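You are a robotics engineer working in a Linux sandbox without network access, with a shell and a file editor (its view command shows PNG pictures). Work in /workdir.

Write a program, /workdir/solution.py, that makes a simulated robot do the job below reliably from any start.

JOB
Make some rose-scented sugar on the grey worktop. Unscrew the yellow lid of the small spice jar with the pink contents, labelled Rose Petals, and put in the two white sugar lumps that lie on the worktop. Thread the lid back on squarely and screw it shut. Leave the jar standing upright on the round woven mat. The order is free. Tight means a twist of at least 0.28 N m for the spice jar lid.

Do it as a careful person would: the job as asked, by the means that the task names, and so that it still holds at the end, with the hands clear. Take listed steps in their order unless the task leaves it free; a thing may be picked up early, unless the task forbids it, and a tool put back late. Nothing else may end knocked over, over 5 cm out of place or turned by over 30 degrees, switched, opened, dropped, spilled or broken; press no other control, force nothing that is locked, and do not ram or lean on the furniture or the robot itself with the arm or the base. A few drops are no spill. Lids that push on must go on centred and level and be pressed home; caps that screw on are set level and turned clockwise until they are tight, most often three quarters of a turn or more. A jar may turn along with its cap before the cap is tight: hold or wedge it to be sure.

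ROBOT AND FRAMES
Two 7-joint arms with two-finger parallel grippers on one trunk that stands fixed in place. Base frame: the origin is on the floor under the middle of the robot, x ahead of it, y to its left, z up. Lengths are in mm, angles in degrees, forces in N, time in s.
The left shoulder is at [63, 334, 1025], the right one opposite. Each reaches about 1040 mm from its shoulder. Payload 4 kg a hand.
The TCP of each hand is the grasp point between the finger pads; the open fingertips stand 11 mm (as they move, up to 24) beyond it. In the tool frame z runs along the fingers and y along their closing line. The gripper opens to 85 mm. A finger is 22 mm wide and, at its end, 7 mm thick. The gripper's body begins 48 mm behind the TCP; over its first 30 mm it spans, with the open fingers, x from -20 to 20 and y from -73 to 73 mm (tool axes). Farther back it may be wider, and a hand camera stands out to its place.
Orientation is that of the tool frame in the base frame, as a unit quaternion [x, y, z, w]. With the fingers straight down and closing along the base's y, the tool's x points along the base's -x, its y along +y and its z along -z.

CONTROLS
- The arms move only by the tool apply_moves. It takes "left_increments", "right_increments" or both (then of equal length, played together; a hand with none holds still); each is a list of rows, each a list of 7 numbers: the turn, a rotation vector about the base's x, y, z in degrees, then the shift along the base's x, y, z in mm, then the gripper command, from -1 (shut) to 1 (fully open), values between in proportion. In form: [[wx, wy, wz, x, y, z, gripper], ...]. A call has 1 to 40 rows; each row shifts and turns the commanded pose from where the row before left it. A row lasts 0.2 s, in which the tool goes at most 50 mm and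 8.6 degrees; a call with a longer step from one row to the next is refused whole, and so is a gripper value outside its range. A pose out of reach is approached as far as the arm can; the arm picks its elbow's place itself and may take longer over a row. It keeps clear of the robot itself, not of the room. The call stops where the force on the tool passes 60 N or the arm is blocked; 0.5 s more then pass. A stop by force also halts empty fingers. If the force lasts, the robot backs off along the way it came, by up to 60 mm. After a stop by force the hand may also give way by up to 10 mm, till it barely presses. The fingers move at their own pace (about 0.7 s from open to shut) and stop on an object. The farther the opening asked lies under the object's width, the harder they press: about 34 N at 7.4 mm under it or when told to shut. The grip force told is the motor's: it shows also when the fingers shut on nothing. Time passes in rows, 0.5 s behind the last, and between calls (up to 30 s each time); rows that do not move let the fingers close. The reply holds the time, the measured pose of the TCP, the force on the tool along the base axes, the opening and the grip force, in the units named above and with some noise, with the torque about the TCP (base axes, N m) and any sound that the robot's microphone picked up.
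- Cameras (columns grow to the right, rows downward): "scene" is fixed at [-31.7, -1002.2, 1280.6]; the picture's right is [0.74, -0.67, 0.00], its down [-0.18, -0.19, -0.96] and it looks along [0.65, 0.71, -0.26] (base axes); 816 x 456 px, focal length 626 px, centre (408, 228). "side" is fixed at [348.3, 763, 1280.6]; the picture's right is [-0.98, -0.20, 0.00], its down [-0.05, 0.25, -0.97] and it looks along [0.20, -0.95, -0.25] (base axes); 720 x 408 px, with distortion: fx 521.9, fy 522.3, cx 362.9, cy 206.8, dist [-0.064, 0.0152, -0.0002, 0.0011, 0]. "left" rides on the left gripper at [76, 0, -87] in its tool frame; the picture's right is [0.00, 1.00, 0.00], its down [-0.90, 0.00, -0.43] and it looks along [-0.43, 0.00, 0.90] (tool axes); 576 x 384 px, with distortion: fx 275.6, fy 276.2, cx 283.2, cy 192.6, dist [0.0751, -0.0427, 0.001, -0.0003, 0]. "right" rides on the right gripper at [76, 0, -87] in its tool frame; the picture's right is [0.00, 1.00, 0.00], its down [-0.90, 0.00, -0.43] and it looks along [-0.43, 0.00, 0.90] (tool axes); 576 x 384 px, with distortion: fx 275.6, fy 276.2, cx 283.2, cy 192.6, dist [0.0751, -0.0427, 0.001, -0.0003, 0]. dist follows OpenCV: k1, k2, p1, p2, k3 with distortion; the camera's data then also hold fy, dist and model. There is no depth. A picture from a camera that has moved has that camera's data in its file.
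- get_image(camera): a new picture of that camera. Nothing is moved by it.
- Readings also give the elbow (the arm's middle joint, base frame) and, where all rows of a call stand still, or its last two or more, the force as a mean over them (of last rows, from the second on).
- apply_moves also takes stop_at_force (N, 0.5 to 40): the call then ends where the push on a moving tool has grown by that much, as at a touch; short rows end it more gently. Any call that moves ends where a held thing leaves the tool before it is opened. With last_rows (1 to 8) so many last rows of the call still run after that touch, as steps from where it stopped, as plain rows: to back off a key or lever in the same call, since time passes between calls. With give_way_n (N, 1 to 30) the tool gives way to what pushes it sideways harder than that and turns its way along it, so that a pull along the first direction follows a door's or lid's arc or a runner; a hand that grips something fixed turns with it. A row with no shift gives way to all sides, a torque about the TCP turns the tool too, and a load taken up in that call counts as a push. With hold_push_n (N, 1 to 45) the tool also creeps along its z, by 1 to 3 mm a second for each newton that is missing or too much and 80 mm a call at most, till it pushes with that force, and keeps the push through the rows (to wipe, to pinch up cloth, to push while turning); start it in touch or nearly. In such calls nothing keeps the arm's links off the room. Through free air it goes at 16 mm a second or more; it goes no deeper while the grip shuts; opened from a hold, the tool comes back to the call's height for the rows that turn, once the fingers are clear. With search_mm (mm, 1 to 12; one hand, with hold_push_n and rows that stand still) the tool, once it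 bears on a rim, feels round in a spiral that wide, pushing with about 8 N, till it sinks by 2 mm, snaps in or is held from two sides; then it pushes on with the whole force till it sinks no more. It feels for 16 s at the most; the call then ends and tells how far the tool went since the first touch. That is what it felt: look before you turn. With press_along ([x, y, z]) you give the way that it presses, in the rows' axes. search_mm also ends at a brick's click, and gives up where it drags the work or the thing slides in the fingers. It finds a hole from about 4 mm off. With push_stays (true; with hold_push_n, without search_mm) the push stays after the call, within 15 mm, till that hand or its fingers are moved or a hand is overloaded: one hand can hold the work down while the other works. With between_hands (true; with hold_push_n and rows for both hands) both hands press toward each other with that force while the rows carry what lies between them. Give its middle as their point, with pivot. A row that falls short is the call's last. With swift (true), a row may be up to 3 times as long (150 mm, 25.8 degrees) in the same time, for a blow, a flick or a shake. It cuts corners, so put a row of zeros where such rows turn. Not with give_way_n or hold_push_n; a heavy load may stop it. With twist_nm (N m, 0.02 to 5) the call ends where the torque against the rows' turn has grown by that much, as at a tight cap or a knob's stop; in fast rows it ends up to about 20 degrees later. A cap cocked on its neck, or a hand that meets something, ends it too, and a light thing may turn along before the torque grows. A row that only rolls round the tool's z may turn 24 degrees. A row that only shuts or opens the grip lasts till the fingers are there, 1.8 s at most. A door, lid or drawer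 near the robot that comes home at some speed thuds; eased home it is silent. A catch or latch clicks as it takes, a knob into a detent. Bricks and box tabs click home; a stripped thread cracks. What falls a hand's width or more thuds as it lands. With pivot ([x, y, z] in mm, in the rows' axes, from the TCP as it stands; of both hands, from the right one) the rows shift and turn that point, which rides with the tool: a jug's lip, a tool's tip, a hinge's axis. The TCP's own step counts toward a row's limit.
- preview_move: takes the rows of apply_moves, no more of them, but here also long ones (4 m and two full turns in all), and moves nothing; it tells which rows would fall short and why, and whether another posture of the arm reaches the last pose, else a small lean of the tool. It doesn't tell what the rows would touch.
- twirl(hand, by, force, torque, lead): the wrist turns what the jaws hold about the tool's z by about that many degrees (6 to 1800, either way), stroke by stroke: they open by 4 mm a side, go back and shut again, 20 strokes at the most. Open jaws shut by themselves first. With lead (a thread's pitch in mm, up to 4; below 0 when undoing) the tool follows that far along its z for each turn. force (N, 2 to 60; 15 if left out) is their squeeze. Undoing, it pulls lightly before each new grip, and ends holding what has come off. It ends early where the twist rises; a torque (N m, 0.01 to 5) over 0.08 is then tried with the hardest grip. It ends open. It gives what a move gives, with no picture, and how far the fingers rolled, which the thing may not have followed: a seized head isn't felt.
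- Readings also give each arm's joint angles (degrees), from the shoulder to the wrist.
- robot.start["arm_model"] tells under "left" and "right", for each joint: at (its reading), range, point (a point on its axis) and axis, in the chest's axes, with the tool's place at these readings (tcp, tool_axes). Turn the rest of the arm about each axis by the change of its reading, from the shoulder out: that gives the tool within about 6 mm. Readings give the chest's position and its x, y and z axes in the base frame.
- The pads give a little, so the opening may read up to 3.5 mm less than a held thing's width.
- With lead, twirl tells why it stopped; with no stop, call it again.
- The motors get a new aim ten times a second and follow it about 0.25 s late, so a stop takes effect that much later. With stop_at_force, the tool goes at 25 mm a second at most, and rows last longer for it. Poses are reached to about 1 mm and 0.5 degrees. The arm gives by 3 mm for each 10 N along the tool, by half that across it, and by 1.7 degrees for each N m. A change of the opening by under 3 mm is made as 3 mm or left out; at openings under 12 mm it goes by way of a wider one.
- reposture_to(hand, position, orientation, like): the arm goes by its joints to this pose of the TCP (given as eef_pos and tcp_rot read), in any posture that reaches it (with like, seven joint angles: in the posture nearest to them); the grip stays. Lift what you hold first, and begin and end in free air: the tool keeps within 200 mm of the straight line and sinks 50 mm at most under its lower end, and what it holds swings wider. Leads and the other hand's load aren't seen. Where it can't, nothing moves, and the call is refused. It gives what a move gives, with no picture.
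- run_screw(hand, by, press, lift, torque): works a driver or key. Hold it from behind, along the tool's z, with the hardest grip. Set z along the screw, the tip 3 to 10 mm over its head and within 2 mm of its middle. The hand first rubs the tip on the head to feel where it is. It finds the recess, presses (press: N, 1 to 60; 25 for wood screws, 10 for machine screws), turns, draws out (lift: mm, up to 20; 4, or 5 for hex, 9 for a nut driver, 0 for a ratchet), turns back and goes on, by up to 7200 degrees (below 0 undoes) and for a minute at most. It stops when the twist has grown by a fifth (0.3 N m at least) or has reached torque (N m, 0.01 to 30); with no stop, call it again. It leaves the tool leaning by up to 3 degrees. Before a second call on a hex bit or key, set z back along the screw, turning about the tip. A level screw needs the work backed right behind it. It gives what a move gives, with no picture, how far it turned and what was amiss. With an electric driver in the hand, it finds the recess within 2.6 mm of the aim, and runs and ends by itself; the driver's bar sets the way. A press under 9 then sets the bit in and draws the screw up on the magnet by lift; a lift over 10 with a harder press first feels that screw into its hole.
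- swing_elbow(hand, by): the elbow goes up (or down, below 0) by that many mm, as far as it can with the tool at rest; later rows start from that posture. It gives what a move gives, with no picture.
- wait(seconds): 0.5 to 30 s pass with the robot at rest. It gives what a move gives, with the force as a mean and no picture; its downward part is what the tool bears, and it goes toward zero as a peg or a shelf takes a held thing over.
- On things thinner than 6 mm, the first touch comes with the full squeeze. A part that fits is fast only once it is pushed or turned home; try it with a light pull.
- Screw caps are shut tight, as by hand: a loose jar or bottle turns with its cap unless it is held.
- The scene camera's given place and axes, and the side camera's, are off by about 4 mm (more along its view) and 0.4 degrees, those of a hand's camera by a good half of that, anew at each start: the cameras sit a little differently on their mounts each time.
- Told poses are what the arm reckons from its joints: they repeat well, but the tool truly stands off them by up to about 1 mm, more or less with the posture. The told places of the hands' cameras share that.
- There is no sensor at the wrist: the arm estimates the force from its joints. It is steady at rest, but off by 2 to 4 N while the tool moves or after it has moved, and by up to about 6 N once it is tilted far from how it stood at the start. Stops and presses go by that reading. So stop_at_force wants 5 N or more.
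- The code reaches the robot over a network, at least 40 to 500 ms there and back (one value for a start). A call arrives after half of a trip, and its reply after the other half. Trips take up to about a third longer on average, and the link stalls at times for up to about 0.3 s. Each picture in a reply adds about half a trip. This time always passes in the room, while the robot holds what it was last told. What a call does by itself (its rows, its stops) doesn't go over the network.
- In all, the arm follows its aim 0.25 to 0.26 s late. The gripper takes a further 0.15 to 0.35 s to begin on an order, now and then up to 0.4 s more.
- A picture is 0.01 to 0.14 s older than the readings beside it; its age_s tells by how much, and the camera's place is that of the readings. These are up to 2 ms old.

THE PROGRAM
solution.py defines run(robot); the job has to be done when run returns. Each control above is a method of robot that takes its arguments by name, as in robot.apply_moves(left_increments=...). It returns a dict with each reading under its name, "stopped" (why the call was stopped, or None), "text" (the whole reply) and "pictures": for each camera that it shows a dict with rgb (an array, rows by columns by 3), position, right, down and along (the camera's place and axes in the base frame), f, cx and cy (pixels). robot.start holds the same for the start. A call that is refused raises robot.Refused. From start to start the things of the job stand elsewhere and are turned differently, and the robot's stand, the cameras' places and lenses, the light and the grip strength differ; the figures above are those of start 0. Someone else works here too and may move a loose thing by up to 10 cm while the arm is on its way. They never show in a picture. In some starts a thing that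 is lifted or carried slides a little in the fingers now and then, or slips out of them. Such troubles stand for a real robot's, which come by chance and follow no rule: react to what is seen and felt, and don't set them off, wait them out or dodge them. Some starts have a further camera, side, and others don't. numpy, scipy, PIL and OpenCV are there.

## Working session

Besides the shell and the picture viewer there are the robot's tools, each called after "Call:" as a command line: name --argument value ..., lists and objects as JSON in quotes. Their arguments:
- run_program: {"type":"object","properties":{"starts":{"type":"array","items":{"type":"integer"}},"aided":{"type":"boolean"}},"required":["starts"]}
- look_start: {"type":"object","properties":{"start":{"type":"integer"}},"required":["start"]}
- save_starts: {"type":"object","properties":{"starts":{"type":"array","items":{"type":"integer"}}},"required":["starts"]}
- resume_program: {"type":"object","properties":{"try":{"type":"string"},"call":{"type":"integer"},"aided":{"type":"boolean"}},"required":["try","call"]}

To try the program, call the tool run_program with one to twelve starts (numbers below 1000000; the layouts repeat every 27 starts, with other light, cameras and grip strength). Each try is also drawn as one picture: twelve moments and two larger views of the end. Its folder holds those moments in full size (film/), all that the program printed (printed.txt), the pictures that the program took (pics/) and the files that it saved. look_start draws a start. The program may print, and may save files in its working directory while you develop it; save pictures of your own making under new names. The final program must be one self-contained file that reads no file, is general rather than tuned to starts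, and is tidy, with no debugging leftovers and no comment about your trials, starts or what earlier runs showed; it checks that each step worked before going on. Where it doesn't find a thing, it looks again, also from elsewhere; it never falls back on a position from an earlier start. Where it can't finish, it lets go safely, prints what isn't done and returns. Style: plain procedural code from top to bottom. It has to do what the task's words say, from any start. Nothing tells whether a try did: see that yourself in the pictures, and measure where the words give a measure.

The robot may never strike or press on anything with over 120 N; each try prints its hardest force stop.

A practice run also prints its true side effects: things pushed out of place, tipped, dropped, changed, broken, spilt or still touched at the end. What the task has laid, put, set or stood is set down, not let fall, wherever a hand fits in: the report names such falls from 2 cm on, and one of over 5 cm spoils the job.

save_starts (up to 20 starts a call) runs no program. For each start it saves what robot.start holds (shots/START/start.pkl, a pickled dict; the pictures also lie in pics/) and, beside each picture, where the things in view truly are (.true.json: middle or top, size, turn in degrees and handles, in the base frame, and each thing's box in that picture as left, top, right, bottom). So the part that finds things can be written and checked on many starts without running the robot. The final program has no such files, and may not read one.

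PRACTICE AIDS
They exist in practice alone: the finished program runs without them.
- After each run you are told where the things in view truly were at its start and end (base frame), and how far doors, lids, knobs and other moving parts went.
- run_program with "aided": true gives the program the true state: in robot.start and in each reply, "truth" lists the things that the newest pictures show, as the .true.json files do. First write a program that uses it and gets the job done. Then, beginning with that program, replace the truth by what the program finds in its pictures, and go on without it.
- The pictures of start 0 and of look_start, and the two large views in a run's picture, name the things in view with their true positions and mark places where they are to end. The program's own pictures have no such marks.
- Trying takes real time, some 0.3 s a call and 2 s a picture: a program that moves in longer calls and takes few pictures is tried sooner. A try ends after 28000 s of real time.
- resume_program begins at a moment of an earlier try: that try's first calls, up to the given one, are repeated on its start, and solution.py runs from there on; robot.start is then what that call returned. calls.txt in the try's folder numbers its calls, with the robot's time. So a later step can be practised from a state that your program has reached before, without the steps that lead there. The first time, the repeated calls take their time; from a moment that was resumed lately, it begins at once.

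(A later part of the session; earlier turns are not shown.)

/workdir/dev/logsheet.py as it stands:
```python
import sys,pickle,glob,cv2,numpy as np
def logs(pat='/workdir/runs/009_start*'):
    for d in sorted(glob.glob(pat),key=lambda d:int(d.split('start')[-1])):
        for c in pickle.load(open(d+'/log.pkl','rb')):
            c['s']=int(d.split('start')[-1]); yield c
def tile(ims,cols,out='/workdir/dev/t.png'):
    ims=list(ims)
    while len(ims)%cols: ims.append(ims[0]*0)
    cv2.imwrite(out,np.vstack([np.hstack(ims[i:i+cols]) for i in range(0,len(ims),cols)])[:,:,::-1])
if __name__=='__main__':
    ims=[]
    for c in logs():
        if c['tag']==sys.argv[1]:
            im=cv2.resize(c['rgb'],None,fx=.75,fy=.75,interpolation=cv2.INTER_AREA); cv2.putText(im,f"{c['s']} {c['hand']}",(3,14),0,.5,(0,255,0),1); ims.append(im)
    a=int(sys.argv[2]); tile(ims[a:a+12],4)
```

```bash
cd /workdir; sed -n 330,680p dev/main.py
```

```text
    smooth = ndimage.gaussian_gradient_magnitude(np.log(grey), 1.0) < 0.028
    smooth = ndimage.binary_erosion(smooth & (tint < 0.25) & (value > 0.3), iterations=2)
    regions, _ = ndimage.label(smooth)
    sizes = np.bincount(regions.ravel(), smooth.ravel())
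    return {
        "grey": grey,
        "tint": tint,
        "warm": rgb[..., 1] - rgb[..., 2],
        "bare": ndimage.binary_dilation((sizes > 0.3 * sizes.max())[regions], iterations=3),
        "yellow": (hue > 33) & (hue < 66) & (value > 0.25)
                  & (tint > np.interp(hue, [38, 50], [0.72, 0.4])),
        "straw": (hue > 24) & (hue < 48) & (tint > 0.3) & (tint < 0.72) & (value > 0.2),
        "pink": (hue > 310) & (tint > 0.3) & (value > 0.15),
    }


def look(hand):
    """Take a picture with the hand's camera; returns its layers and its place in the room."""
    picture = ROBOT["robot"].get_image(camera=hand)["pictures"][hand]
    mount = ROBOT["mount"][hand]
    if reading(hand, "width") > OPEN - 0.6:
        calibrate(mount, picture["rgb"])
    position, rotation = tcp(hand)
    camera = dict(picture, **colour_layers(picture["rgb"]))
    camera["position"] = position + rotation.apply(mount["position"] - mount["error"])
    for name in ("right", "down", "along"):
        camera[name] = rotation.apply(mount[name])
    return camera


# ---------------------------------------------------------------- finding things

def foot_of(camera, point, height):
    """Where a thing stands if its part at this height is seen in line with the point."""
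    ray = point - camera["position"]
    return grounded(point + ray * (grounded(point)[2] + height - point[2]) / ray[2])


def fit_yellow(camera, kind, place, span):
    """Fit the outline of a thing's yellow part; returns its place and the share that fits."""
    around = heading(np.arange(0, 360, 7.5))
    points, outward = [], []
    for radius, top, height in YELLOW_WALLS[kind]:
        edge = place + top * UP + radius * around
        edge[((camera["position"] - edge) * around).sum(1) > 0, 2] -= height
        points.append(edge)
        outward.append(around)
    shift, falls = fit_outline(camera, "warm", np.vstack(points), np.vstack(outward), span)
    return place + shift, np.mean(falls > 0.04)


def pink_share(camera, jar):
    """How much of the jar's near side looks pink."""
    around = heading(np.arange(0, 360, 7.5))
    facing = around[around @ (camera["position"] - jar) >= 0]
    return seen_at(camera, "pink", jar + 20 * facing + np.arange(8, 58, 4)[:, None, None] * UP).mean()


def find_yellow(camera, kind, expected, reach=180):
    """The place of the shut jar, the open jar or the loose lid, or None."""
    _, top, height = YELLOW_WALLS[kind][0]
    points = patch(expected, reach, top - height / 2)
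    if kind == "open jar":
        warm = seen_at(camera, "warm", points)
        beside = np.maximum(mean_within(warm, 7.5, 5), mean_within(warm, 14, 12))
        cells, span = peaks(mean_within(warm, 10.7, 8.8) - beside, 0.04), 5
    else:
        cells, span = peaks(mean_within(seen_at(camera, "yellow", points), 13), 0.15), 12
    guesses = [foot_of(camera, points[cell], top - height / 2) for cell in cells]
    found = []
    for guess in guesses + [expected]:
        place, share = fit_yellow(camera, kind, guess, (span, span, 0))
        known = kind == "lid" or apart(place, expected) < 12
        if share > 0.7 and (known or pink_share(camera, place) > 0.12):
            found.append((share - apart(place, expected) / 2000, place))
    return max(found, key=lambda item: item[0])[1] if found else None


def find_mat(cameras):
    """The middle of the straw-coloured disc, or None."""
    straw = np.max([seen_at(camera, "straw", GRID + MAT_HEIGHT * UP) for camera in cameras], 0)
    bare = np.max([seen_at(camera, "bare", GRID) for camera in cameras], 0)
    radius = MAT_RADIUS / CELL
    score = mean_within(straw - bare, radius) - 0.55 * mean_within(straw - bare, 1.25 * radius, radius)
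    cells = peaks(score, 0.6)
    return GRID[cells[0]] if cells else None


def fit_lump(camera, place):
    """Fit the outline of a lump's top; returns its contrast, its place and its yaw."""
    fits = []
    along = np.tile(np.linspace(-6.5, 6.5, 6), 4)[:, None]
    for yaw in range(0, 90, 6):
        outward = heading(yaw + np.repeat([0, 90, 180, 270], 6))
        points = place + LUMP_HEIGHT * UP + LUMP_HALF * outward + along * np.cross(UP, outward)
        shift, falls = fit_outline(camera, "grey", points, outward, (5, 5, 0), slack=1.2)
        fits.append((np.exp(np.log(np.clip(falls, 0.005, 0.5)).mean()), place + shift, yaw))
    return max(fits, key=lambda fit: fit[0])


def find_lumps(camera, middle, reach):
    """Small white squares that stand out from the worktop or the mat: score, place and yaw."""
    points = patch(middle, reach, LUMP_HEIGHT)
    grey, tint, bare, straw = (seen_at(camera, layer, points) for layer in ("grey", "tint", "bare", "straw"))
    ground = bare
    if SCENE["mat"] is not None:
        ground = bare + straw * (apart(points, SCENE["mat"]) < MAT_RADIUS + 10)
    alone = np.clip(2 * mean_within(ground, 20) - 0.5, 0, 1) * (1 - mean_within(bare, 5))
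    lighter = (ndimage.minimum_filter(grey, footprint=ring_mask(2))
               - ndimage.percentile_filter(grey, 65, footprint=ring_mask(6.2, 5.2)))
    white = (mean_within(tint, 3) < 0.22) & (grey > 0.55)
    lumps = []
    for cell in peaks(cv2.GaussianBlur(lighter * alone * white, (0, 0), 1), 0.01):
        contrast, place, yaw = fit_lump(camera, foot_of(camera, points[cell], LUMP_HEIGHT))
        if contrast * alone[cell] > 0.06:
            lumps.append((contrast * alone[cell], place, yaw))
    return lumps


def distinct_lumps(lumps, least):
    """The places of the lumps with such a score, each once, the clearest first."""
    places = []
    for score, place, _ in sorted(lumps, key=lambda lump: -lump[0]):
        if score > least and all(apart(place, other) > 16 for other in places + SCENE["not lumps"]):
            places.append(place)
    return places


def overviews(hands):
    """Look over the worktop from one place after another; yields the pictures of each round."""
    for view in VIEWS:
        cameras = []
        for hand in hands:
            travel(hand, mirrored(hand, view))
            cameras.append(look(hand))
            if view[1] < 250:
                rest(hand)
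        yield cameras


def middle_of(camera):
    return foot_of(camera, camera["position"] + camera["along"], 0)


def search(kind, hands):
    """Look for the jar or the lid all over the worktop."""
    for cameras in overviews(hands):
        for camera in cameras:
            place = find_yellow(camera, kind, middle_of(camera), 550)
            if place is not None:
                return place
    raise RuntimeError(f"the {kind} is nowhere to be seen")


def distance_from(blocked):
    return CELL * (ndimage.distance_transform_edt(~blocked) - ndimage.distance_transform_edt(blocked))


def map_room(cameras):
    """Note how far each place is from the other tall things, and from those or the front edge."""
    free = np.max([seen_at(camera, "bare", GRID) for camera in cameras], 0) > 0.5
    free |= (apart(GRID, SCENE["mat"]) < MAT_RADIUS + 22) | (apart(GRID, SCENE["jar"]) < 48)
    lids = np.max([seen_at(camera, "yellow", GRID + 84 * UP) for camera in cameras], 0)
    blocked = ndimage.binary_opening(~free, ring_mask(36 / CELL)) | (~free & (mean_within(lids, 4) > 0.1))
    SCENE["room"] = distance_from(blocked)
    SCENE["headroom"] = distance_from(blocked & np.logical_or.accumulate(free))


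def survey(lump_count):
    """Find the mat, the jar and the lumps, looking from more places while any is missing."""
    cameras, lumps, jar = [], [], None
    for newest in overviews(SHOULDERS):
        cameras += newest
        SCENE["mat"] = find_mat(cameras)
        for camera in newest:
            lumps += find_lumps(camera, middle_of(camera), 500)
            if jar is None:
                jar = find_yellow(camera, SCENE["jar kind"], middle_of(camera), 550)
        complete = jar is not None and SCENE["mat"] is not None
        if complete and len(cameras) >= 4 and len(distinct_lumps(lumps, 0.1)) >= lump_count:
            break
    if not complete:
        raise RuntimeError("the jar or the mat is nowhere to be seen")
    SCENE["jar"] = grounded(jar)
    SCENE["lumps"] = distinct_lumps(lumps, 0.1) or distinct_lumps(lumps, 0)[:lump_count]
    map_room(cameras)


def home_in(hand, kind, pose_for, opening):
    """Hover by the jar or the lid until it is seen where it was expected; returns its place."""
    name = kind.split()[-1]
    for _ in range(6):
        expected = SCENE[name]
        travel(hand, pose_for(expected), opening)
        place = find_yellow(look(hand), kind, expected)
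        SCENE[name] = search(kind, [hand]) if place is None else place
        if place is not None and apart(place, expected) < 8:
            return place
    raise RuntimeError(f"the {kind} cannot be made out from close by")


# ---------------------------------------------------------------- planning

def outside(values, low, high=np.inf):
    return np.maximum(low - values, 0) + np.maximum(values - high, 0)


def cheapest(cost):
    return grounded(GRID[np.unravel_index(np.argmin(cost), cost.shape)])


def strain(twister, places):
    """How badly places suit this hand to work from above and the other one from the side."""
    above, beside = (apart(places, SHOULDERS[hand]) for hand in (twister, OTHER[twister]))
    return 10 * (outside(above, 420, 620) + outside(beside, 630, 940)) + 0.2 * outside(above, 420, 570)


def work_spot():
    """Where both hands can work on the jar: on the mat if that is within their reach."""
    off = apart(GRID, SCENE["mat"])
    cost = np.minimum(strain("left", GRID), strain("right", GRID))
    cost += 0.1 * off + outside(off, 0, 35) + 3 * outside(SCENE["room"], 80)
    cost += 1000 * ((off > MAT_RADIUS - 45) & (off < MAT_RADIUS + 45))
    for lump in SCENE["lumps"]:
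        cost += 3 * outside(apart(GRID, lump), 115)
    return cheapest(cost)


def mat_middle():
    return grounded(SCENE["mat"])


def spare_spot(hand, things):
    """A free place for the hand to lay something, clear of the things and the holding hand."""
    jar = SCENE["jar"]
    holding_hand = jar - 150 * heading(bearing(OTHER[hand], jar))
    cost = 0.2 * apart(GRID, jar) + 3 * outside(apart(GRID, SHOULDERS[hand]), 400, 610)
    cost += 3 * outside(SCENE["room"], 80) + 5 * outside(apart(GRID, SCENE["mat"]), MAT_RADIUS + 50)
    cost += 3 * outside(apart(GRID, jar), 150) + 2 * outside(apart(GRID, holding_hand), 220)
    for thing in things:
        cost += 3 * outside(apart(GRID, thing), 85)
    return cheapest(cost)


def low_way(start, goal):
    """The corners of a way on which the jar passes beside all tall things, or None."""
    detours = [start + length * heading(yaw) for length in (80, 160) for yaw in range(0, 360, 20)]
    detours.sort(key=lambda via: apart(start, via) + apart(via, goal))
    for corners in [[goal]] + [[via, goal] for via in detours]:
        line = np.vstack([np.linspace(a, b, 60) for a, b in zip([start] + corners, corners)])
        room = read_map("room", line)
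        if np.all(room > np.minimum(JAR_RADIUS + 22, room[0] - 3 + 0.3 * apart(line, start))):
            return corners
    return None


def crowding(pose):
    """How far the hand at this pose would reach into the jar or other tall things."""
    corners = pose[:3] + rotation_of(pose).apply(HAND_CORNERS)
    corners = corners[corners[:, 2] < WORKTOP + 105]
    by_jar = apart(corners, SCENE["jar"]) - JAR_RADIUS
    return outside(read_map("headroom", corners), 5).max() + 3 * outside(by_jar, 12).max()


def lump_grip(place, yaw, tilt):
    """The pose in which the fingertips hold the upper part of a lump."""
    return aim(place + 10.5 * UP, 20, yaw, tilt)


def over_mouth(hand, tilt, gap):
    """The pose that holds a lump upright, so far above the jar's rim."""
    return lump_grip(SCENE["jar"] + (RIM_HEIGHT + gap) * UP, bearing(hand, SCENE["jar"]), tilt)


def plan_lump_grip(hands, place, lump_yaw):
    """The hand and pose that take a lump by two faces and can also hold it over the jar."""
    plans = []
    for hand in hands:
        straight = bearing(hand, place)
        for turn in (lump_yaw - straight + 45) % 90 - 45 + np.array([-90, 0, 90]):
            for tilt in range(0, 50, 3):
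                pose = lump_grip(place, straight + turn, tilt)
                if in_reach(hand, backed(pose, 45)) and in_reach(hand, over_mouth(hand, tilt, 45)):
                    cost = tilt + 0.15 * abs(turn) + 0.01 * apart(place, SHOULDERS[hand])
                    plans.append((cost + crowding(pose), hand, pose))
    return min(plans, key=lambda plan: plan[0])[1:] if plans else (None, None)


# ---------------------------------------------------------------- carrying the jar

def jar_grip(hand, jar):
    """The pose that takes the shut jar by its lid, leaning back from what stands behind it."""
    least_tilt = np.interp(apart(jar, SHOULDERS[hand]), [600, 800], [0, 35])
    yaw, tilt = most_upright(hand, jar + (SHUT_HEIGHT + 25) * UP, 50, least_tilt)[3:]
    return aim(jar + (SHUT_HEIGHT - 6) * UP, 15, yaw, tilt)


def carry_jar(hand, start, goal, tilt):
    """Carry the jar to just above the goal: low where there is room, else over the top."""
    corners = low_way(start, goal)
    if corners is None:
        way = [start + 118 * UP, goal + 118 * UP, goal + 26 * UP]
    else:
        way = [corner + 26 * UP for corner in [start] + corners]
    for place in way:
        pose = aim(place + (SHUT_HEIGHT - 6) * UP, 15, bearing(hand, place), tilt)
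        while not in_reach(hand, pose):
            pose[:3] -= 2 * heading(pose[3])
        arrived = move(hand, pose, speed=150)
        if not holds(hand, 2 * LID_RADIUS):
            return False
        if not arrived and not move(hand, pose, speed=100):
            raise RuntimeError("the arm cannot carry the jar any farther")
    return holds(hand, 2 * LID_RADIUS)


def bring_jar(choose_goal):
    """Stand the shut jar at a goal that is chosen from where the mat lies."""
    for _ in range(6):
        hand = nearest_hand(SCENE["jar"])
        rest(OTHER[hand])
        home_in(hand, "shut jar", lambda jar: most_upright(hand, jar + 110 * UP, 140, 36), OPEN)
        if apart(SCENE["jar"], choose_goal()) < 14:
            return
        place = home_in(hand, "shut jar", lambda jar: raised(backed(jar_grip(hand, jar), 40), 12), 64)
        pose = jar_grip(hand, place)
        if creep(hand, pose):
            set_fingers(hand, 0)
        carried = holds(hand, 2 * LID_RADIUS)
        for _ in range(3):
            goal = choose_goal()
            carried = carried and carry_jar(hand, place, goal, pose[4])
            place, mat = goal, find_mat([look(hand)])
            if not carried or mat is None or apart(mat, SCENE["mat"]) < 15:
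                break
            SCENE["mat"] = mat
        position, rotation = tcp(hand)
        SCENE["jar"] = grounded(position + rotation.apply(15 * UP))
        if carried:
            put_down(hand, 26)
        else:
            let_go(hand, 64)
    raise RuntimeError("the jar could not be carried to its place")


# ---------------------------------------------------------------- opening and shutting

def side_grip(hand, jar):
    """The pose that holds the jar's body and leaves room for the other hand above it."""
    yaw = bearing(hand, jar)
    return aim(jar + 54 * UP - 8 * heading(yaw), 0, yaw, 76)
```

```bash
cd /workdir; sed -n 680,1100p dev/main.py; cat dev/wrap.py; cat dev/rep.py; cat dev/ed.py
```

```text
    return aim(jar + 54 * UP - 8 * heading(yaw), 0, yaw, 76)


def lid_grip(hand, lid):
    return aim(lid + LID_HEIGHT * UP, 10, bearing(hand, lid), 0)


def hold_jar(hand):
    for _ in range(3):
        jar = home_in(hand, SCENE["jar kind"], lambda jar: raised(backed(side_grip(hand, jar), 50), 75), OPEN)
        pose = side_grip(hand, jar)
        if move(hand, raised(backed(pose, 20), 30), speed=120) and creep(hand, pose):
            set_fingers(hand, 2 * JAR_RADIUS + 8)
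            set_fingers(hand, 0)
            if holds(hand, 2 * JAR_RADIUS):
                return
        let_go(hand, OPEN)
    raise RuntimeError("the jar could not be held")


def grip_lid(hand, kind):
    """Take the lid from above, be it on the jar or loose."""
    under = (YELLOW_WALLS[kind][0][1] - LID_HEIGHT) * UP
    for _ in range(3):
        if kind == "lid":
            home_in(hand, kind, lambda place: most_upright(hand, place, 165), OPEN)
        place = home_in(hand, kind, lambda place: raised(lid_grip(hand, place + under), 40), 60)
        if creep(hand, lid_grip(hand, place + under)):
            set_fingers(hand, 0)
            if holds(hand, 2 * LID_RADIUS):
                return
        let_go(hand, 60)
    raise RuntimeError("the lid could not be gripped")


def unwind(hand):
    """Roll the hand back to the middle of its wrist's range."""
    model = ROBOT["robot"].start["arm_model"][hand]
    roll = -reading(hand, "joint angles")[6] * np.dot(model["axis"][6], model["tool_axes"][2])
    shift_by(hand, np.zeros(3), tcp(hand)[1].apply(roll * UP))


def unscrew(hand):
    """Turn the gripped lid until it is off its thread, and lift it."""
    for _ in range(3):
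        reply = command("twirl", hand=hand, by=-720, force=40, torque=1.5, lead=-THREAD_LEAD)
        if "come off" in (reply["stopped"] or "") and shift_by(hand, 35 * UP, stop_at_force=15):
            unwind(hand)
            return
    raise RuntimeError("the lid does not come off")


def lay_lid_aside(hand):
    spot = spare_spot(hand, SCENE["lumps"])
    pose = lid_grip(hand, spot)
    gap = tcp(hand)[0][2] - pose[2]
    move(hand, raised(pose, gap), speed=150)
    SCENE["lid"] = grounded(tcp(hand)[0])
    if holds(hand, 2 * LID_RADIUS):
        put_down(hand, gap)


def choose_twister():
    return min(SHOULDERS, key=lambda hand: strain(hand, SCENE["jar"]))


def open_jar():
    twister = choose_twister()
    rest(twister)
    hold_jar(OTHER[twister])
    grip_lid(twister, "shut jar")
    unscrew(twister)
    SCENE["jar kind"] = "open jar"
    lay_lid_aside(twister)
    let_go(OTHER[twister], OPEN)


def seat_lid(hand):
    """Set the held lid level on the jar's neck; True once it has sunk to the thread's start."""
    under = (SHUT_HEIGHT + THREAD_RISE - LID_HEIGHT) * UP
    hover = raised(lid_grip(hand, SCENE["jar"] + under), 40)
    shift_by(hand, (hover[2] - tcp(hand)[0][2]) * UP, speed=150)
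    hover[:3] -= 22 * heading(hover[3])
    if not (holds(hand, 2 * LID_RADIUS) and move(hand, hover, speed=150)):
        return False
    camera = look(hand)
    jar = find_yellow(camera, "open jar", SCENE["jar"])
    if jar is None or not holds(hand, 2 * LID_RADIUS):
        return False
    SCENE["jar"] = jar
    centred = tcp(hand)[0] - (10 + LID_HEIGHT) * UP
    lid, _ = fit_yellow(camera, "lid", centred, (6, 6, 0))
    if apart(lid, centred) > 2.5:
        return False
    pose = lid_grip(hand, jar + under + centred - lid)
    move(hand, raised(pose, 20), speed=100)
    creep(hand, raised(pose, 16))
    move(hand, raised(pose, -3), stop_at_force=TOUCH_N)
    if tcp(hand)[0][2] > pose[2] + 4:
        rows = {f"{hand}_increments": [[0, 0, 0, 0, 0, 0, -1]] * 2}
        command("apply_moves", **rows, hold_push_n=8, search_mm=5)
    return abs(tcp(hand)[0][2] - pose[2]) < 4 and holds(hand, 2 * LID_RADIUS)


def twist_between(twister):
    """The clockwise twist that the hands pass through the jar, as a mean of both wrists."""
    twists = []
    for _ in range(2):
        command("wait", seconds=0.5)
        holder = OTHER[twister]
        lever = tcp(holder)[0] - tcp(twister)[0]
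        held = reading(holder, "wrist_torque") + np.cross(lever / 1000, reading(holder, "force"))
        twists.append((reading(twister, "wrist_torque")[2] - held[2]) / 2)
    return np.mean(twists)


def screw_tight(hand):
    """Screw the seated lid down; True if it ran the whole thread and then bears the twist."""
    reply = command("twirl", hand=hand, by=720, force=40, torque=TIGHT_NM, lead=THREAD_LEAD)
    set_fingers(hand, 2 * LID_RADIUS + 8)
    slack = twist_between(hand)
    set_fingers(hand, 0)
    if not reply["stopped"] or abs(reply["fingers rolled"]) < 200:
        return False
    for _ in range(20):
        shift_by(hand, np.zeros(3), -2.5 * UP)
        if twist_between(hand) - slack > TIGHT_NM:
            return True
    return False


def shut_jar():
    twister = choose_twister()
    rest(twister)
    hold_jar(OTHER[twister])
    for _ in range(5):
        grip_lid(twister, "lid")
        if not seat_lid(twister):
            shift_by(twister, max(0, CLEAR_HEIGHT - tcp(twister)[0][2]) * UP, speed=100)
        elif screw_tight(twister):
            SCENE["jar kind"] = "shut jar"
            let_go(twister, 60)
            unwind(twister)
            rest(twister)
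            let_go(OTHER[twister], OPEN)
            return
        else:
            unscrew(twister)
        lay_lid_aside(twister)
    raise RuntimeError("the lid could not be screwed on")


# ---------------------------------------------------------------- the sugar

def lump_near(hand, expected, reach):
    """The place and yaw of the lump that the hand's camera sees about there, or None."""
    lumps = [lump for lump in find_lumps(look(hand), expected, reach + 50) if apart(lump[1], expected) < reach]
    return max(lumps, key=lambda lump: lump[0] / (60 + apart(lump[1], expected)))[1:] if lumps else None


def pick_lump(place):
    """Take the lump that was seen at the place; returns the hand and its tilt, or None."""
    hand = plan_lump_grip(SHOULDERS, place, 0)[0] or nearest_hand(place)
    for _ in range(4):
        rest(OTHER[hand])
        hover = most_upright(hand, place + 20 * UP, 150)
        travel(hand, hover)
        lump = lump_near(hand, place, 130)
        if lump is None:
            SCENE["not lumps"].append(place)
            return None
        moved, place = apart(lump[0], place) > 20, lump[0]
        best_hand, pose = plan_lump_grip(SHOULDERS, *lump)
        if pose is None:
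            return None
        if moved or best_hand != hand:
            hand = best_hand
            continue
        move(hand, (hover + backed(pose, 130)) / 2, opening=40)
        lump = move(hand, backed(pose, 42), speed=150) and lump_near(hand, place, 8)
        if lump and creep(hand, lump_grip(lump[0], *pose[3:])):
            set_fingers(hand, 0)
            if holds(hand, 2 * LUMP_HALF):
                return hand, pose[4]
            set_fingers(hand, 40)
        move(hand, hover, speed=150)
    return None


def mouth_is_clear(hand, pose):
    """Look into the jar: nothing white may have stayed on its rim or in its neck."""
    move(hand, pose, opening=OPEN)
    camera = look(hand)
    mouth = patch(SCENE["jar"], 8, RIM_HEIGHT - 8)
    return seen_at(camera, "pink", mouth).mean() > 0.5


def drop_lump(hand, tilt):
    """Lower the held lump into the jar's mouth and let go; True if it went in."""
    position, rotation = tcp(hand)
    pose = np.array([*position[:2], CLEAR_HEIGHT, rotation.as_euler("ZYX", degrees=True)[0], tilt])
    while not in_reach(hand, pose):
        pose[:3] -= 2 * heading(bearing(hand, position))
    move(hand, pose, speed=150)
    for _ in range(4):
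        expected = SCENE["jar"]
        hover = over_mouth(hand, tilt, 45)
        hover[:3] -= 15 * heading(hover[3])
        if holds(hand, 2 * LUMP_HALF):
            move(hand, hover, speed=180)
        if not holds(hand, 2 * LUMP_HALF):
            return False
        jar = find_yellow(look(hand), "open jar", expected)
        if jar is None:
            break
        SCENE["jar"] = jar
        if apart(jar, expected) < 8 and move(hand, over_mouth(hand, tilt, 14), speed=100):
            creep(hand, over_mouth(hand, tilt, 8))
            move(hand, over_mouth(hand, tilt, 8.5 * np.sin(np.radians(tilt)) - 4), stop_at_force=TOUCH_N)
            held = holds(hand, 2 * LUMP_HALF)
            if ROBOT["readings"]["stopped"]:
                shift_by(hand, 2 * UP)
            let_go(hand, 28)
            return held and mouth_is_clear(hand, hover)
    spot = spare_spot(hand, SCENE["lumps"] + [SCENE["lid"]])
    move(hand, raised(lump_grip(spot, bearing(hand, spot), tilt), 130), speed=150)
    put_down(hand, 130)
    return False


def add_lumps():
    """Put lumps into the jar until two are in and none is left lying; returns how many are in."""
    count = 0
    for _ in range(10):
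        if not SCENE["lumps"]:
            for hand in sorted(SHOULDERS, key=lambda hand: apart(tcp(hand)[0], SCENE["jar"])):
                rest(hand)
            survey(max(0, 2 - count))
            if not SCENE["lumps"]:
                break
        grip = pick_lump(SCENE["lumps"].pop(0))
        if grip is not None:
            count = min(count, 1) + drop_lump(*grip)
    return count


# ---------------------------------------------------------------- the job

def leave_on_mat():
    for _ in range(3):
        survey(0)
        if apart(SCENE["jar"], SCENE["mat"]) < 48:
            return
        bring_jar(mat_middle)
    raise RuntimeError("the jar does not stay on the mat")


def clear_hands():
    """Set down whatever is carried, let go, and take both hands away, the upper one first."""
    for hand in sorted(SHOULDERS, key=lambda hand: -tcp(hand)[0][2]):
        if ROBOT["opening"][hand] == 0 and reading(hand, "width") > 8 and tilt_of(hand) < 65:
            shift_by(hand, (WORKTOP + 20 - tcp(hand)[0][2]) * UP, stop_at_force=TOUCH_N)
        if tcp(hand)[0][2] < CLEAR_HEIGHT - 5 or ROBOT["opening"][hand] == 0:
            let_go(hand, min(OPEN, reading(hand, "width") + 22))
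        move(hand, rest_pose(hand))


def run(robot):
    ROBOT.update(robot=robot, readings=robot.start, opening=dict.fromkeys(SHOULDERS, OPEN))
    ROBOT["mount"] = {hand: mount_of(hand, robot.start["pictures"][hand]) for hand in SHOULDERS}
    SCENE.update({"mat": None, "jar": None, "jar kind": "shut jar", "not lumps": []})
    to_do = ["open the jar", "put both lumps in", "screw the lid tight", "leave the jar on the mat"]
    try:
        for hand in sorted(SHOULDERS, key=lambda hand: -abs(tcp(hand)[0][1])):
            reposture(hand, mirrored(hand, VIEWS[0]))
        survey(2)
        bring_jar(work_spot)
        open_jar()
        to_do.remove("open the jar")
        if add_lumps() == 2:
            to_do.remove("put both lumps in")
        shut_jar()
        to_do.remove("screw the lid tight")
        leave_on_mat()
        to_do.remove("leave the jar on the mat")
    except (RuntimeError, robot.Refused) as trouble:
        print(f"Stopped: {trouble}.")
    clear_hands()
    print(f"Not done: {'; '.join(to_do)}." if to_do else "The job is done.")


# ======== development wrapper
import pickle as _pk, time as _tm, traceback as _tb
_LOG=[]; _CAMS=[]; _DEPTH=[0]; _N=[0]
np.set_printoptions(suppress=True,precision=1,linewidth=250)
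def _s(v):
    if isinstance(v,dict): return 'cam%s'%v.get('n','')
    if callable(v): return getattr(v,'__name__','f')
    if isinstance(v,(list,tuple)): return '('+', '.join(_s(x) for x in v)+')'
    if isinstance(v,(float,np.floating)): return '%.2f'%v
    return str(v)
def _log(*a): _LOG.append('  '*_DEPTH[0]+' '.join(str(x) for x in a))
def _trace(name,enter=True):
    f=globals()[name]
    def g(*a,**k):
        if enter: _log('>',name,_s(a),'t=%.0f'%ROBOT['readings']['time'])
        _DEPTH[0]+=1
        try: r=f(*a,**k)
        finally: _DEPTH[0]-=1
        if r is not None or not enter: _log('<',name,'' if enter else _s(a),'=',_s(r))
        if name=='survey': _log('SCENE',{k:_s(v) for k,v in SCENE.items() if k!='room'}); _CAMS.append({'scene':dict(SCENE)})
        return r
    g.__name__=name; globals()[name]=g
for _n in 'survey search home_in bring_jar carry_jar hold_jar grip_lid unscrew lay_lid_aside open_jar seat_lid screw_tight shut_jar pick_lump drop_lump add_lumps leave_on_mat clear_hands put_down turn_lid_over stand_jar_up'.split():
    if _n in globals(): _trace(_n)
for _n in 'find_yellow find_mat find_lumps fit_yellow work_spot spare_spot mouth_is_clear low_way plan_lump_grip twist_between'.split():
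    if _n in globals(): _trace(_n,False)
_command=command; _look=look; _run=run; _move=move
def move(hand,pose,**k):
    r=_move(hand,pose,**k)
    if not r: _log('!SHORT',hand,pose,'rest',*way_to(hand,pose))
    return r
def command(control,**k):
    r=_command(control,**k); _N[0]+=1
    hs=[h for h in('left','right') if h+'_increments' in k or k.get('hand')==h or control=='wait']
    ex={a:b for a,b in r.items() if a not in _KEYS and 'mean force' not in a and 'allow a turn' not in a}
    for h in hs:
        e=tcp(h)[1].as_euler('ZYX',degrees=True)
        _log('#%d'%_N[0],control[:5],h[0],'%.1f'%r['time'],reading(h,'eef_pos'),'y%.1f t%.1f'%(e[0],-e[1]),'w%.1f/%.0f'%(r[h+'_width'],r[h+'_gripper_force']),'F',reading(h,'force'),'Tz',r[h+'_wrist_torque'][2],'q',reading(h,'joint angles').round().astype(int),('STOP '+r['stopped'].replace('the force on the tool changed by as much as was','TOUCH').replace('stopped in ','')) if r['stopped'] else '',ex or '')
    return r
def look(hand):
    c=_look(hand); _N[0]+=1; c['n']=_N[0]
    _CAMS.append({k:c[k] for k in('n','position','right','down','along','f','fy','cx','cy','dist') if k in c}|{'hand':hand,'tcp':tcp(hand)[0],'R':tcp(hand)[1].as_matrix(),'mat':SCENE['mat']})
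    _log('#%d look'%_N[0],hand,'cal',ROBOT['mount'][hand]['position']-ROBOT['mount'][hand]['error'])
    return c
def run(robot):
    global _KEYS; _KEYS=set(robot.start)|{'truth','stopped','text','pictures'}
    if 'truth' in robot.start:
        gi=robot.get_image
        def get_image(**k):
            r=gi(**k); _log('TRUTH',[(t['name'][-4:],t['centre'],t['yaw'],t['tilt']) for t in r['truth'] if t['name'] in('spice jar','spice jar lid','sugar lump','woven table mat') and 'yaw' in t]); return r
        try: robot.get_image=get_image
        except Exception as e: print(e)
    try: _run(robot)
    except Exception: _log(_tb.format_exc()); print(_tb.format_exc()[-600:])
    print('t=%.0f'%ROBOT['readings']['time'])
    open('trace.txt','w').write('\n'.join(_LOG)+'\n'); _pk.dump(_CAMS,open('cams.pkl','wb'))
import pickle,glob,cv2,numpy as np,sys
import main as M
from logsheet import tile
np.set_printoptions(suppress=True,precision=2,linewidth=200)
def cams(run,ns=None,layers=True):
    d='/workdir/runs/'+run; out={}; fs=iter(sorted(f for f in glob.glob(d+'/pics/*.png') if '/000_' not in f))
    for c in pickle.load(open(d+'/cams.pkl','rb')):
        if 'scene' in c: M.SCENE.update(c['scene']); continue
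        f=next(fs)
        if ns is None or c['n'] in ns:
            c['rgb']=cv2.imread(f)[:,:,::-1].copy()
            if layers: c.update(M.colour_layers(c['rgb']))
            out[c['n']]=c
    return out
def crop(c,P,mm=45,px=200,im=None):
    uv=M.project(c,np.array(P,float)); n=int(2*mm*c['f']/((np.array(P)-c['position'])@c['along']))
    o=cv2.resize(cv2.getRectSubPix(c['rgb'] if im is None else im,(n,n),tuple(uv)),(px,px),interpolation=cv2.INTER_CUBIC); cv2.putText(o,str(c['n']),(2,12),0,.45,(0,255,0),1); return o
if __name__=='__main__':
    C=cams(sys.argv[1],[int(x) for x in sys.argv[2:]] or None,False); n=len(C); cols=min(n,3) if n<=6 else 4 if n<=12 else 6; sc=min(1,3/cols); ims=[]
    for c in C.values():
        im=cv2.resize(c['rgb'],None,fx=sc,fy=sc,interpolation=cv2.INTER_AREA); cv2.putText(im,f"{c['n']} {c['hand']}",(3,14),0,.5,(0,255,0),1); ims.append(im)
    tile(ims,cols)
def edit(*pairs,f='/workdir/dev/main.py'):
    s=open(f).read()
    for a,b in zip(pairs[::2],pairs[1::2]):
        assert s.count(a)==1,(s.count(a),a)
        s=s.replace(a,b)
    open(f,'w').write(s)
def func(name,new,f='/workdir/dev/main.py'):
    s=open(f).read(); i=s.index('def '+name+'('); j=s.find('\n\n\n',i); j=len(s)-1 if j<0 else j
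    open(f,'w').write(s[:i]+new.strip('\n')+s[j:] if new else s[:i]+s[j+3:])
```

```bash
cd /workdir/runs/011_start63; cat printed.txt; wc trace.txt; grep -nE '^ *(>|!SHORT|SCENE)|STOP|heard|< (pick|drop|mouth|plan)' trace.txt | cut -c1-260 | head -90
```

```text
Stopped: the jar or the mat is nowhere to be seen.
Not done: put both lumps in; screw the lid tight; leave the jar on the mat.
t=256
  303  6491 35479 trace.txt
3:> survey (2) t=17
34:SCENE {'mat': '[626.  32. 890.]', 'jar': '[ 945.9 -537.9  890. ]', 'jar kind': 'shut jar', 'not lumps': '()', 'lumps': '([ 575.4 -132.4  890. ], [618.4 226.4 890. ])', 'headroom': '[[562.5 561.7 561.  ... 692.9 696.  699.1]\n [558.5 557.8 557.  ... 690.4 69
35:> bring_jar (work_spot) t=24
37:  > home_in (right, shut jar, <lambda>, 85.00) t=28
53:  > home_in (right, shut jar, <lambda>, 64) t=31
72:  > carry_jar (right, [ 941.7 -537.4  890. ], [598.  52. 898.], 41.00) t=39
81:  > put_down (right, 26) t=49
82:    #23 apply r 51.2 [591.2  46.  995.7] y35.0 t41.1 w41.5/42 F [-1.  -0.4  3.1] Tz -0.16 q [33 26 -3 97  7 16 -7] STOP row 2 (right hand): TOUCH asked; the commanded pose now lies on the row's line, as far along as the tool got {'stopped in row 2 (right ha
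86:  > home_in (left, shut jar, <lambda>, 85.00) t=58
99:> open_jar () t=61
101:  > hold_jar (right) t=64
102:    > home_in (right, shut jar, <lambda>, 85.00) t=64
116:  > grip_lid (left, shut jar) t=81
117:    > home_in (left, shut jar, <lambda>, 60) t=81
127:  > unscrew (left) t=89
128:    #42 twirl l 115.6 [ 599.3   50.5 1010.1] y142.7 t-0.1 w41.5/42 F [-0.8  0.7  1.2] Tz 0.02 q [  36   45   24   48  -16   90 -162] STOP it has come off its thread and is still held {'fingers rolled': -350.0, 'strokes': 3}
131:  > lay_lid_aside (left) t=123
134:    > put_down (left, 130.50) t=125
136:      #47 apply l 129.3 [530.4 183.8 915. ] y-17.8 t0.1 w41.5/42 F [-0.3 -0.3 -0.3] Tz 0.1 q [14 32 -6 88  4 60 -2] STOP row 1 (left hand): TOUCH asked; the commanded pose now lies on the row's line, as far along as the tool got {'stopped in row 1 (left ha
141:> add_lumps () t=137
142:  > pick_lump ([ 575.4 -132.4  890. ]) t=137
143:    < plan_lump_grip (cam, [ 575.4 -132.4  890. ], 0) = (right, [ 573.3 -132.4  920.4    0.     6. ])
150:    < plan_lump_grip (cam, [ 574.5 -132.6  890. ], 60) = (left, [ 573.5 -132.1  920.5  -30.     3. ])
156:    < plan_lump_grip (cam, [ 575.1 -134.   890. ], 60) = (left, [ 573.3 -133.   920.4  -30.     6. ])
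164:  < pick_lump  = (left, 6.00)
165:  > drop_lump (left, 6.00) t=164
174:    > put_down (left, 130) t=172
176:      #69 apply l 175.5 [544.5 272.3 920.6] y-6.9 t6.0 w19.2/43 F [-0.3 -1.6  1.2] Tz 0.08 q [ 4 27 -4 96  2 51 -2] STOP row 1 (left hand): TOUCH asked; the commanded pose now lies on the row's line, as far along as the tool got {'stopped in row 1 (left ha
179:  < drop_lump  = False
180:  > pick_lump ([618.4 226.4 890. ]) t=179
181:    < plan_lump_grip (cam, [618.4 226.4 890. ], 0) = (left, [618.4 226.4 920.5  -0.    0. ])
186:    < plan_lump_grip (cam, [620.2 225.1 890. ], 84) = (left, [620.2 225.1 920.5  -6.    0. ])
195:  < pick_lump  = (left, 0.00)
196:  > drop_lump (left, 0.00) t=190
205:    > put_down (left, 130) t=196
207:      #85 apply l 200.3 [618.4 199.9 920.1] y-12.9 t-0.2 w16.1/43 F [0.  0.2 0.5] Tz 0.1 q [11 42 -4 69  3 70 -2] STOP row 1 (left hand): TOUCH asked; the commanded pose now lies on the row's line, as far along as the tool got {'stopped in row 1 (left hand
210:  < drop_lump  = False
212:  > survey (2) t=206
301:> clear_hands () t=251
```

```bash
cd /workdir/runs/011_start63; sed -n 131,175p trace.txt | cut -c1-330
```

```text
  > lay_lid_aside (left) t=123
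    < spare_spot (left, ([ 575.4 -132.4  890. ], [618.4 226.4 890. ])) = [530. 184. 890.]
    #45 apply l 125.4 [ 529.9  184.6 1045. ] y-17.8 t0.1 w41.5/42 F [ 0.6 -1.3 -1.3] Tz 0.13 q [13 26 -6 74  3 81 -2]  
    > put_down (left, 130.50) t=125
      #46 apply l 127.4 [529.9 183.8 934.6] y-17.8 t0.1 w41.5/42 F [-0.5 -0.3  0.1] Tz 0.19 q [14 31 -6 87  3 63 -2]  
      #47 apply l 129.3 [530.4 183.8 915. ] y-17.8 t0.1 w41.5/42 F [-0.3 -0.3 -0.3] Tz 0.1 q [14 32 -6 88  4 60 -2] STOP row 1 (left hand): TOUCH asked; the commanded pose now lies on the row's line, as far along as the tool got {'stopped in row 1 (left hand)': "the force on the tool changed by as much as was asked; the commande
      #48 apply l 130.9 [530.4 183.8 915. ] y-17.8 t0.1 w63.6/0 F [-0.3 -0.4 -0.5] Tz 0.1 q [14 32 -6 88  4 60 -2]  
      #49 apply l 133.1 [ 529.1  183.9 1040.3] y-17.2 t-0.1 w63.6/0 F [-0.3 -0.5 -1. ] Tz 0.0 q [13 26 -6 74  2 80 -2]  
  #50 apply r 134.9 [594.3  47.2 951.9] y35.0 t76.2 w85.2/0 F [-1.1  0.5  4.3] Tz -0.28 q [ 34  43  -1 125   0 -64   1]  
  #51 apply r 136.9 [ 552.    18.  1039.3] y35.3 t76.1 w85.2/0 F [-0.3  0.2  3.9] Tz -0.12 q [ 34  26  -2 132   0 -54   1]  
> add_lumps () t=137
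  > pick_lump ([ 575.4 -132.4  890. ]) t=137
    < plan_lump_grip (cam, [ 575.4 -132.4  890. ], 0) = (right, [ 573.3 -132.4  920.4    0.     6. ])
    #52 apply l 139.5 [ 539.7  504.7 1139.6] y19.7 t15.0 w85.2/0 F [ 0.9 -1.4 -0.2] Tz 0.17 q [-14  16   9  72  -3  77   3]  
    #53 repos r 147.8 [ 575.4 -132.2 1100.3] y21.2 t0.4 w85.2/0 F [-0.8  0.8 -0.9] Tz -0.04 q [ 28  35  18  49 -10  97   6]  
    #54 apply r 149.0 [ 575.9 -131.9 1059.6] y20.7 t-0.3 w85.2/0 F [0.  1.4 0.8] Tz -0.12 q [ 29  35  17  56 -10  90   6]  
    TRUTH [(' jar', [627.0, -6.0, 923.0], -157.0, 90), (' mat', [627.0, 30.0, 894.0], 13.0, 0), ('lump', [575.0, -134.0, 897.0], -118.0, 0), ('lump', [620.0, 225.0, 897.0], 176.0, 0), (' lid', [880.0, -245.0, 976.0], -69.0, 0), (' jar', [880.0, -245.0, 935.0], -69.0, 0), (' lid', [530.0, 184.0, 897.0], 40.0, 0), (' lid', [890.0,
    #55 look right cal [ 74.2  -0.3 -86.9]
    < find_lumps (cam55, [ 575.4 -132.4  890. ], 180) = ((0.41, [ 574.5 -132.6  890. ], 60))
    < plan_lump_grip (cam, [ 574.5 -132.6  890. ], 60) = (left, [ 573.5 -132.1  920.5  -30.     3. ])
    #56 apply r 152.1 [ 539.  -505.2 1140.1] y-19.8 t14.9 w85.2/0 F [-0.5  0.6  1. ] Tz -0.2 q [  3  17  34  73 -12  78  10]  
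    #57 apply l 156.1 [ 558.7 -117.9 1058.6] y-41.8 t8.2 w85.2/0 F [-0.5 -0.9  0.5] Tz 0.08 q [ 39  50 -12  28  10  94  -3]  
    TRUTH [(' jar', [627.0, -6.0, 923.0], -157.0, 90), (' mat', [627.0, 30.0, 894.0], 13.0, 0), ('lump', [575.0, -134.0, 897.0], -118.0, 0), ('lump', [620.0, 225.0, 897.0], 176.0, 0), (' lid', [530.0, 184.0, 897.0], 40.0, 0), (' lid', [880.0, -245.0, 976.0], -69.0, 0), (' jar', [880.0, -245.0, 935.0], -69.0, 0), (' lid', [890.0,
    #58 look left cal [ 76.7   3.7 -86.7]
    < find_lumps (cam58, [ 574.5 -132.6  890. ], 180) = ((0.46, [ 575.1 -134.   890. ], 60))
    < plan_lump_grip (cam, [ 575.1 -134.   890. ], 60) = (left, [ 573.3 -133.   920.4  -30.     6. ])
    #59 apply l 157.9 [ 560.4 -123.1 1054.3] y-35.8 t6.8 w40.4/0 F [ 0.1 -0.1  0. ] Tz 0.26 q [ 40  53 -10  22  10  99  -8]  
    #60 apply l 159.9 [ 569.7 -130.2  961.6] y-30.0 t5.9 w40.4/0 F [-1.7  0.1 -0.1] Tz 0.09 q [ 40  54 -10  36   9  84 -15]  
    TRUTH [(' jar', [627.0, -6.0, 923.0], -157.0, 90), (' mat', [627.0, 30.0, 894.0], 13.0, 0), ('lump', [575.0, -134.0, 897.0], -118.0, 0), ('lump', [620.0, 225.0, 897.0], 176.0, 0), (' lid', [530.0, 184.0, 897.0], 40.0, 0), (' lid', [880.0, -245.0, 976.0], -69.0, 0), (' jar', [880.0, -245.0, 935.0], -69.0, 0), (' lid', [890.0,
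    #61 look left cal [ 76.7   3.7 -86.7]
    < find_lumps (cam61, [ 575.1 -134.   890. ], 58) = ((0.33, [ 575.2 -133.9  890. ], 60))
    #62 apply l 162.5 [ 573.4 -132.7  920.8] y-30.0 t6.0 w40.4/0 F [-0.6  0.3 -0.3] Tz 0.07 q [ 40  56  -9  41   9  78 -16]  
    #63 apply l 164.1 [ 573.4 -132.7  920.9] y-30.0 t6.1 w19.2/42 F [-0.6  0.4 -0.2] Tz 0.06 q [ 40  56  -9  41   9  78 -16]  
  < pick_lump  = (left, 6.00)
  > drop_lump (left, 6.00) t=164
    #64 apply l 166.3 [ 558.4 -119.2 1040. ] y-30.1 t5.9 w19.2/43 F [-2.1 -1.8 -0.1] Tz 0.15 q [ 41  53  -9  26   9  96 -14]  
    #65 apply l 168.7 [ 585.3   58.2 1063.4] y-27.3 t6.0 w19.2/43 F [-0.2 -1.8 -0.7] Tz 0.15 q [ 23  36 -10  53   7  85  -4]  
    TRUTH [(' jar', [627.0, -6.0, 923.0], -157.0, 90), (' mat', [627.0, 30.0, 894.0], 13.0, 0), ('lump', [587.0, 58.0, 1040.0], -118.0, 0), ('lump', [620.0, 225.0, 897.0], 176.0, 0), (' lid', [530.0, 184.0, 897.0], 40.0, 0), (' lid', [890.0, -395.0, 976.0], -81.0, 0), (' jar', [890.0, -395.0, 935.0], -81.0, 0), (' lid', [880.0, 
    #66 look left cal [ 76.7   3.7 -86.7]
      < fit_yellow (cam66, open jar, [600.5  50.8 898. ], (5, 5, 0)) = ([604.5  49.4 898. ], 0.08)
    < find_yellow (cam66, open jar, [600.5  50.8 898. ]) = None
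    < spare_spot (left, ([618.4 226.4 890. ], [529.9 184.6 890. ])) = [546. 272. 890.]
    #67 apply l 171.7 [ 544.5  272.5 1050.5] y-6.9 t6.0 w19.2/43 F [ 0.6 -0.1  0.1] Tz 0.13 q [ 4 21 -4 81  1 73 -1]  
    > put_down (left, 130) t=172
      #68 apply l 173.7 [544.2 272.6 940.2] y-6.9 t6.0 w19.2/42 F [ 0.1 -1.3  0.5] Tz 0.02 q [ 4 26 -4 94  2 54 -1]  
```

```bash
cd /workdir/runs/011_start63; ls . film; sed -n 48,58p calls.txt | cut -c1-200
```

```text
.:
calls.txt
cams.pkl
film
film.png
pics
printed.txt
solution.py
trace.txt

film:
00_0s.png
01_17s.png
02_33s.png
03_49s.png
04_71s.png
05_85s.png
06_131s.png
07_148s.png
08_175s.png
09_198s.png
10_235s.png
11_256s.png
48 130.9 s apply_moves
49 133.1 s apply_moves
50 134.9 s apply_moves
51 136.9 s apply_moves
52 139.5 s apply_moves
53 147.8 s reposture_to
54 149.0 s apply_moves
55 149.1 s get_image
56 152.1 s apply_moves
57 156.1 s apply_moves
58 156.2 s get_image
```

```bash
cd /workdir/runs/011_start63/film; python -c "
import cv2,numpy as np
a=cv2.imread('06_131s.png');b=cv2.imread('07_148s.png');print(a.shape)
cv2.imwrite('/workdir/dev/t.png',np.hstack([a,b]))"
```

```text
(400, 640, 3)
```

View /workdir/dev/t.png

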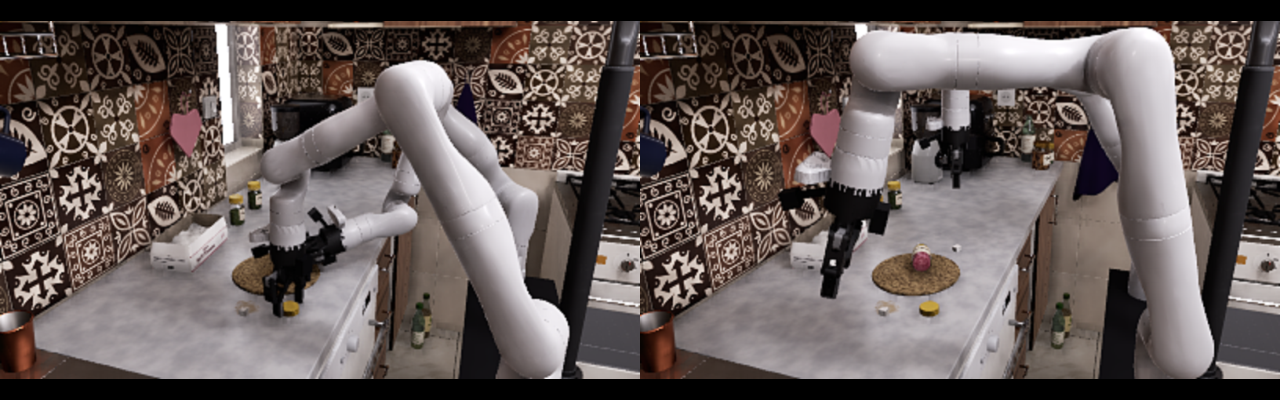

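```bash
cd /workdir/runs/011_start64; cat printed.txt; grep -nE '^ *(>|!SHORT|SCENE)|heard|< (pick|drop|mouth|plan|find_lumps)' trace.txt | cut -c1-240 | head -70
```

```text
Not done: put both lumps in.
t=341
3:> survey (2) t=17
11:  < find_lumps (cam4, [821.6 410.3 890. ], 500) = ((0.30, [646.1 295.  890. ], 60))
17:  < find_lumps (cam6, [ 825.5 -412.   890. ], 500) = ()
25:  < find_lumps (cam8, [527.7 246.7 890. ], 500) = ((0.26, [645.9 292.2 890. ], 60))
26:  < find_lumps (cam10, [ 525.7 -248.2  890. ], 500) = ()
36:  < find_lumps (cam12, [666.4  70.3 890. ], 500) = ()
37:  < find_lumps (cam15, [664.9 -71.2 890. ], 500) = ((0.26, [645.1 289.  890. ], 60))
47:  < find_lumps (cam18, [447.1 126.4 890. ], 500) = ((0.26, [647.5 291.6 890. ], 60))
48:  < find_lumps (cam21, [ 448.1 -129.   890. ], 500) = ()
56:  < find_lumps (cam24, [655.2 620.5 890. ], 500) = ((0.25, [643.3 295.7 890. ], 60))
57:  < find_lumps (cam26, [ 652.7 -624.4  890. ], 500) = ()
65:  < find_lumps (cam28, [420.7 580.9 890. ], 500) = ((0.21, [641.3 295.7 890. ], 60))
66:  < find_lumps (cam30, [ 419.6 -582.2  890. ], 500) = ()
67:SCENE {'mat': '[594. 480. 890.]', 'jar': '[921.5 185.5 890. ]', 'jar kind': 'shut jar', 'not lumps': '()', 'lumps': '([646.1 295.  890. ])', 'headroom': '[[129.  125.  121.1 ... 492.8 493.  493.3]\n [128.6 124.6 120.6 ... 488.8 489.  489
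68:> bring_jar (work_spot) t=56
70:  > home_in (left, shut jar, <lambda>, 85.00) t=59
86:  > home_in (left, shut jar, <lambda>, 64) t=63
105:  > carry_jar (left, [920.1 183.8 890. ], [574. 456. 898.], 37.00) t=71
113:  > put_down (left, 26) t=77
117:  > home_in (left, shut jar, <lambda>, 85.00) t=82
132:> open_jar () t=84
134:  > hold_jar (right) t=87
135:    > home_in (right, shut jar, <lambda>, 85.00) t=87
148:  > grip_lid (left, shut jar) t=101
149:    > home_in (left, shut jar, <lambda>, 60) t=101
166:  > unscrew (left) t=108
170:  > lay_lid_aside (left) t=143
173:    > put_down (left, 131.50) t=145
180:> add_lumps () t=156
181:  > pick_lump ([646.1 295.  890. ]) t=156
182:    < plan_lump_grip (cam, [646.1 295.  890. ], 0) = (left, [646.1 295.  920.5   0.    0. ])
188:    < find_lumps (cam72, [646.1 295.  890. ], 180) = ((0.34, [645.4 292.7 890. ], 66))
189:    < plan_lump_grip (cam, [645.4 292.7 890. ], 66) = (left, [645.4 292.7 920.5 -24.    0. ])
194:    < find_lumps (cam75, [645.4 292.7 890. ], 58) = ((0.32, [644.8 291.8 890. ], 66))
197:  < pick_lump  = (left, 0.00)
198:  > drop_lump (left, 0.00) t=173
216:    < mouth_is_clear (left, [ 559.3  452.3 1063.5   13.8    0. ]) = True
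217:  < drop_lump  = True
219:  > survey (1) t=188
227:    < find_lumps (cam90, [824.1 411.1 890. ], 500) = ()
232:    < find_lumps (cam92, [ 826.5 -413.8  890. ], 500) = ()
240:    < find_lumps (cam94, [526.  249.2 890. ], 500) = ()
241:    < find_lumps (cam96, [ 523.2 -248.   890. ], 500) = ()
251:    < find_lumps (cam98, [665.3  70.4 890. ], 500) = ()
252:    < find_lumps (cam101, [665.3 -70.8 890. ], 500) = ()
262:    < find_lumps (cam104, [449.1 125.5 890. ], 500) = ()
263:    < find_lumps (cam107, [ 448.  -126.8  890. ], 500) = ()
271:    < find_lumps (cam110, [656.1 621.  890. ], 500) = ()
272:    < find_lumps (cam112, [ 654.5 -621.8  890. ], 500) = ()
280:    < find_lumps (cam114, [419.8 583.4 890. ], 500) = ()
281:    < find_lumps (cam116, [ 416.  -582.4  890. ], 500) = ()
282:  SCENE {'mat': '[594. 480. 890.]', 'jar': '[575.4 456.3 898. ]', 'jar kind': 'open jar', 'not lumps': '()', 'lumps': '()', 'headroom': '[[133.5 129.6 125.6 ... 496.8 497.  497.3]\n [133.  129.  125.  ... 492.8 493.  493.3]\n [132.5 128
284:> shut_jar () t=233
286:  > hold_jar (right) t=236
287:    > home_in (right, open jar, <lambda>, 85.00) t=236
304:  > grip_lid (left, lid) t=251
305:    > home_in (left, lid, <lambda>, 85.00) t=251
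320:    > home_in (left, lid, <lambda>, 60) t=253
338:  > seat_lid (left) t=260
352:  > screw_tight (left) t=270
374:> leave_on_mat () t=321
375:  > survey (0) t=321
384:    < find_lumps (cam155, [821.7 408.2 890. ], 500) = ()
393:    < find_lumps (cam158, [ 826.8 -411.4  890. ], 500) = ()
405:    < find_lumps (cam160, [527.6 250.2 890. ], 500) = ()
409:    < find_lumps (cam162, [ 525.5 -249.9  890. ], 500) = ()
410:  SCENE {'mat': '[594. 484. 890.]', 'jar': '[576.3 455.1 898. ]', 'jar kind': 'shut jar', 'not lumps': '()', 'lumps': '()', 'headroom': '[[609.9 607.8 605.8 ... 563.2 564.1 564.9]\n [606.4 604.4 602.3 ... 559.3 560.1 561. ]\n [603.  600
411:> clear_hands () t=335
```

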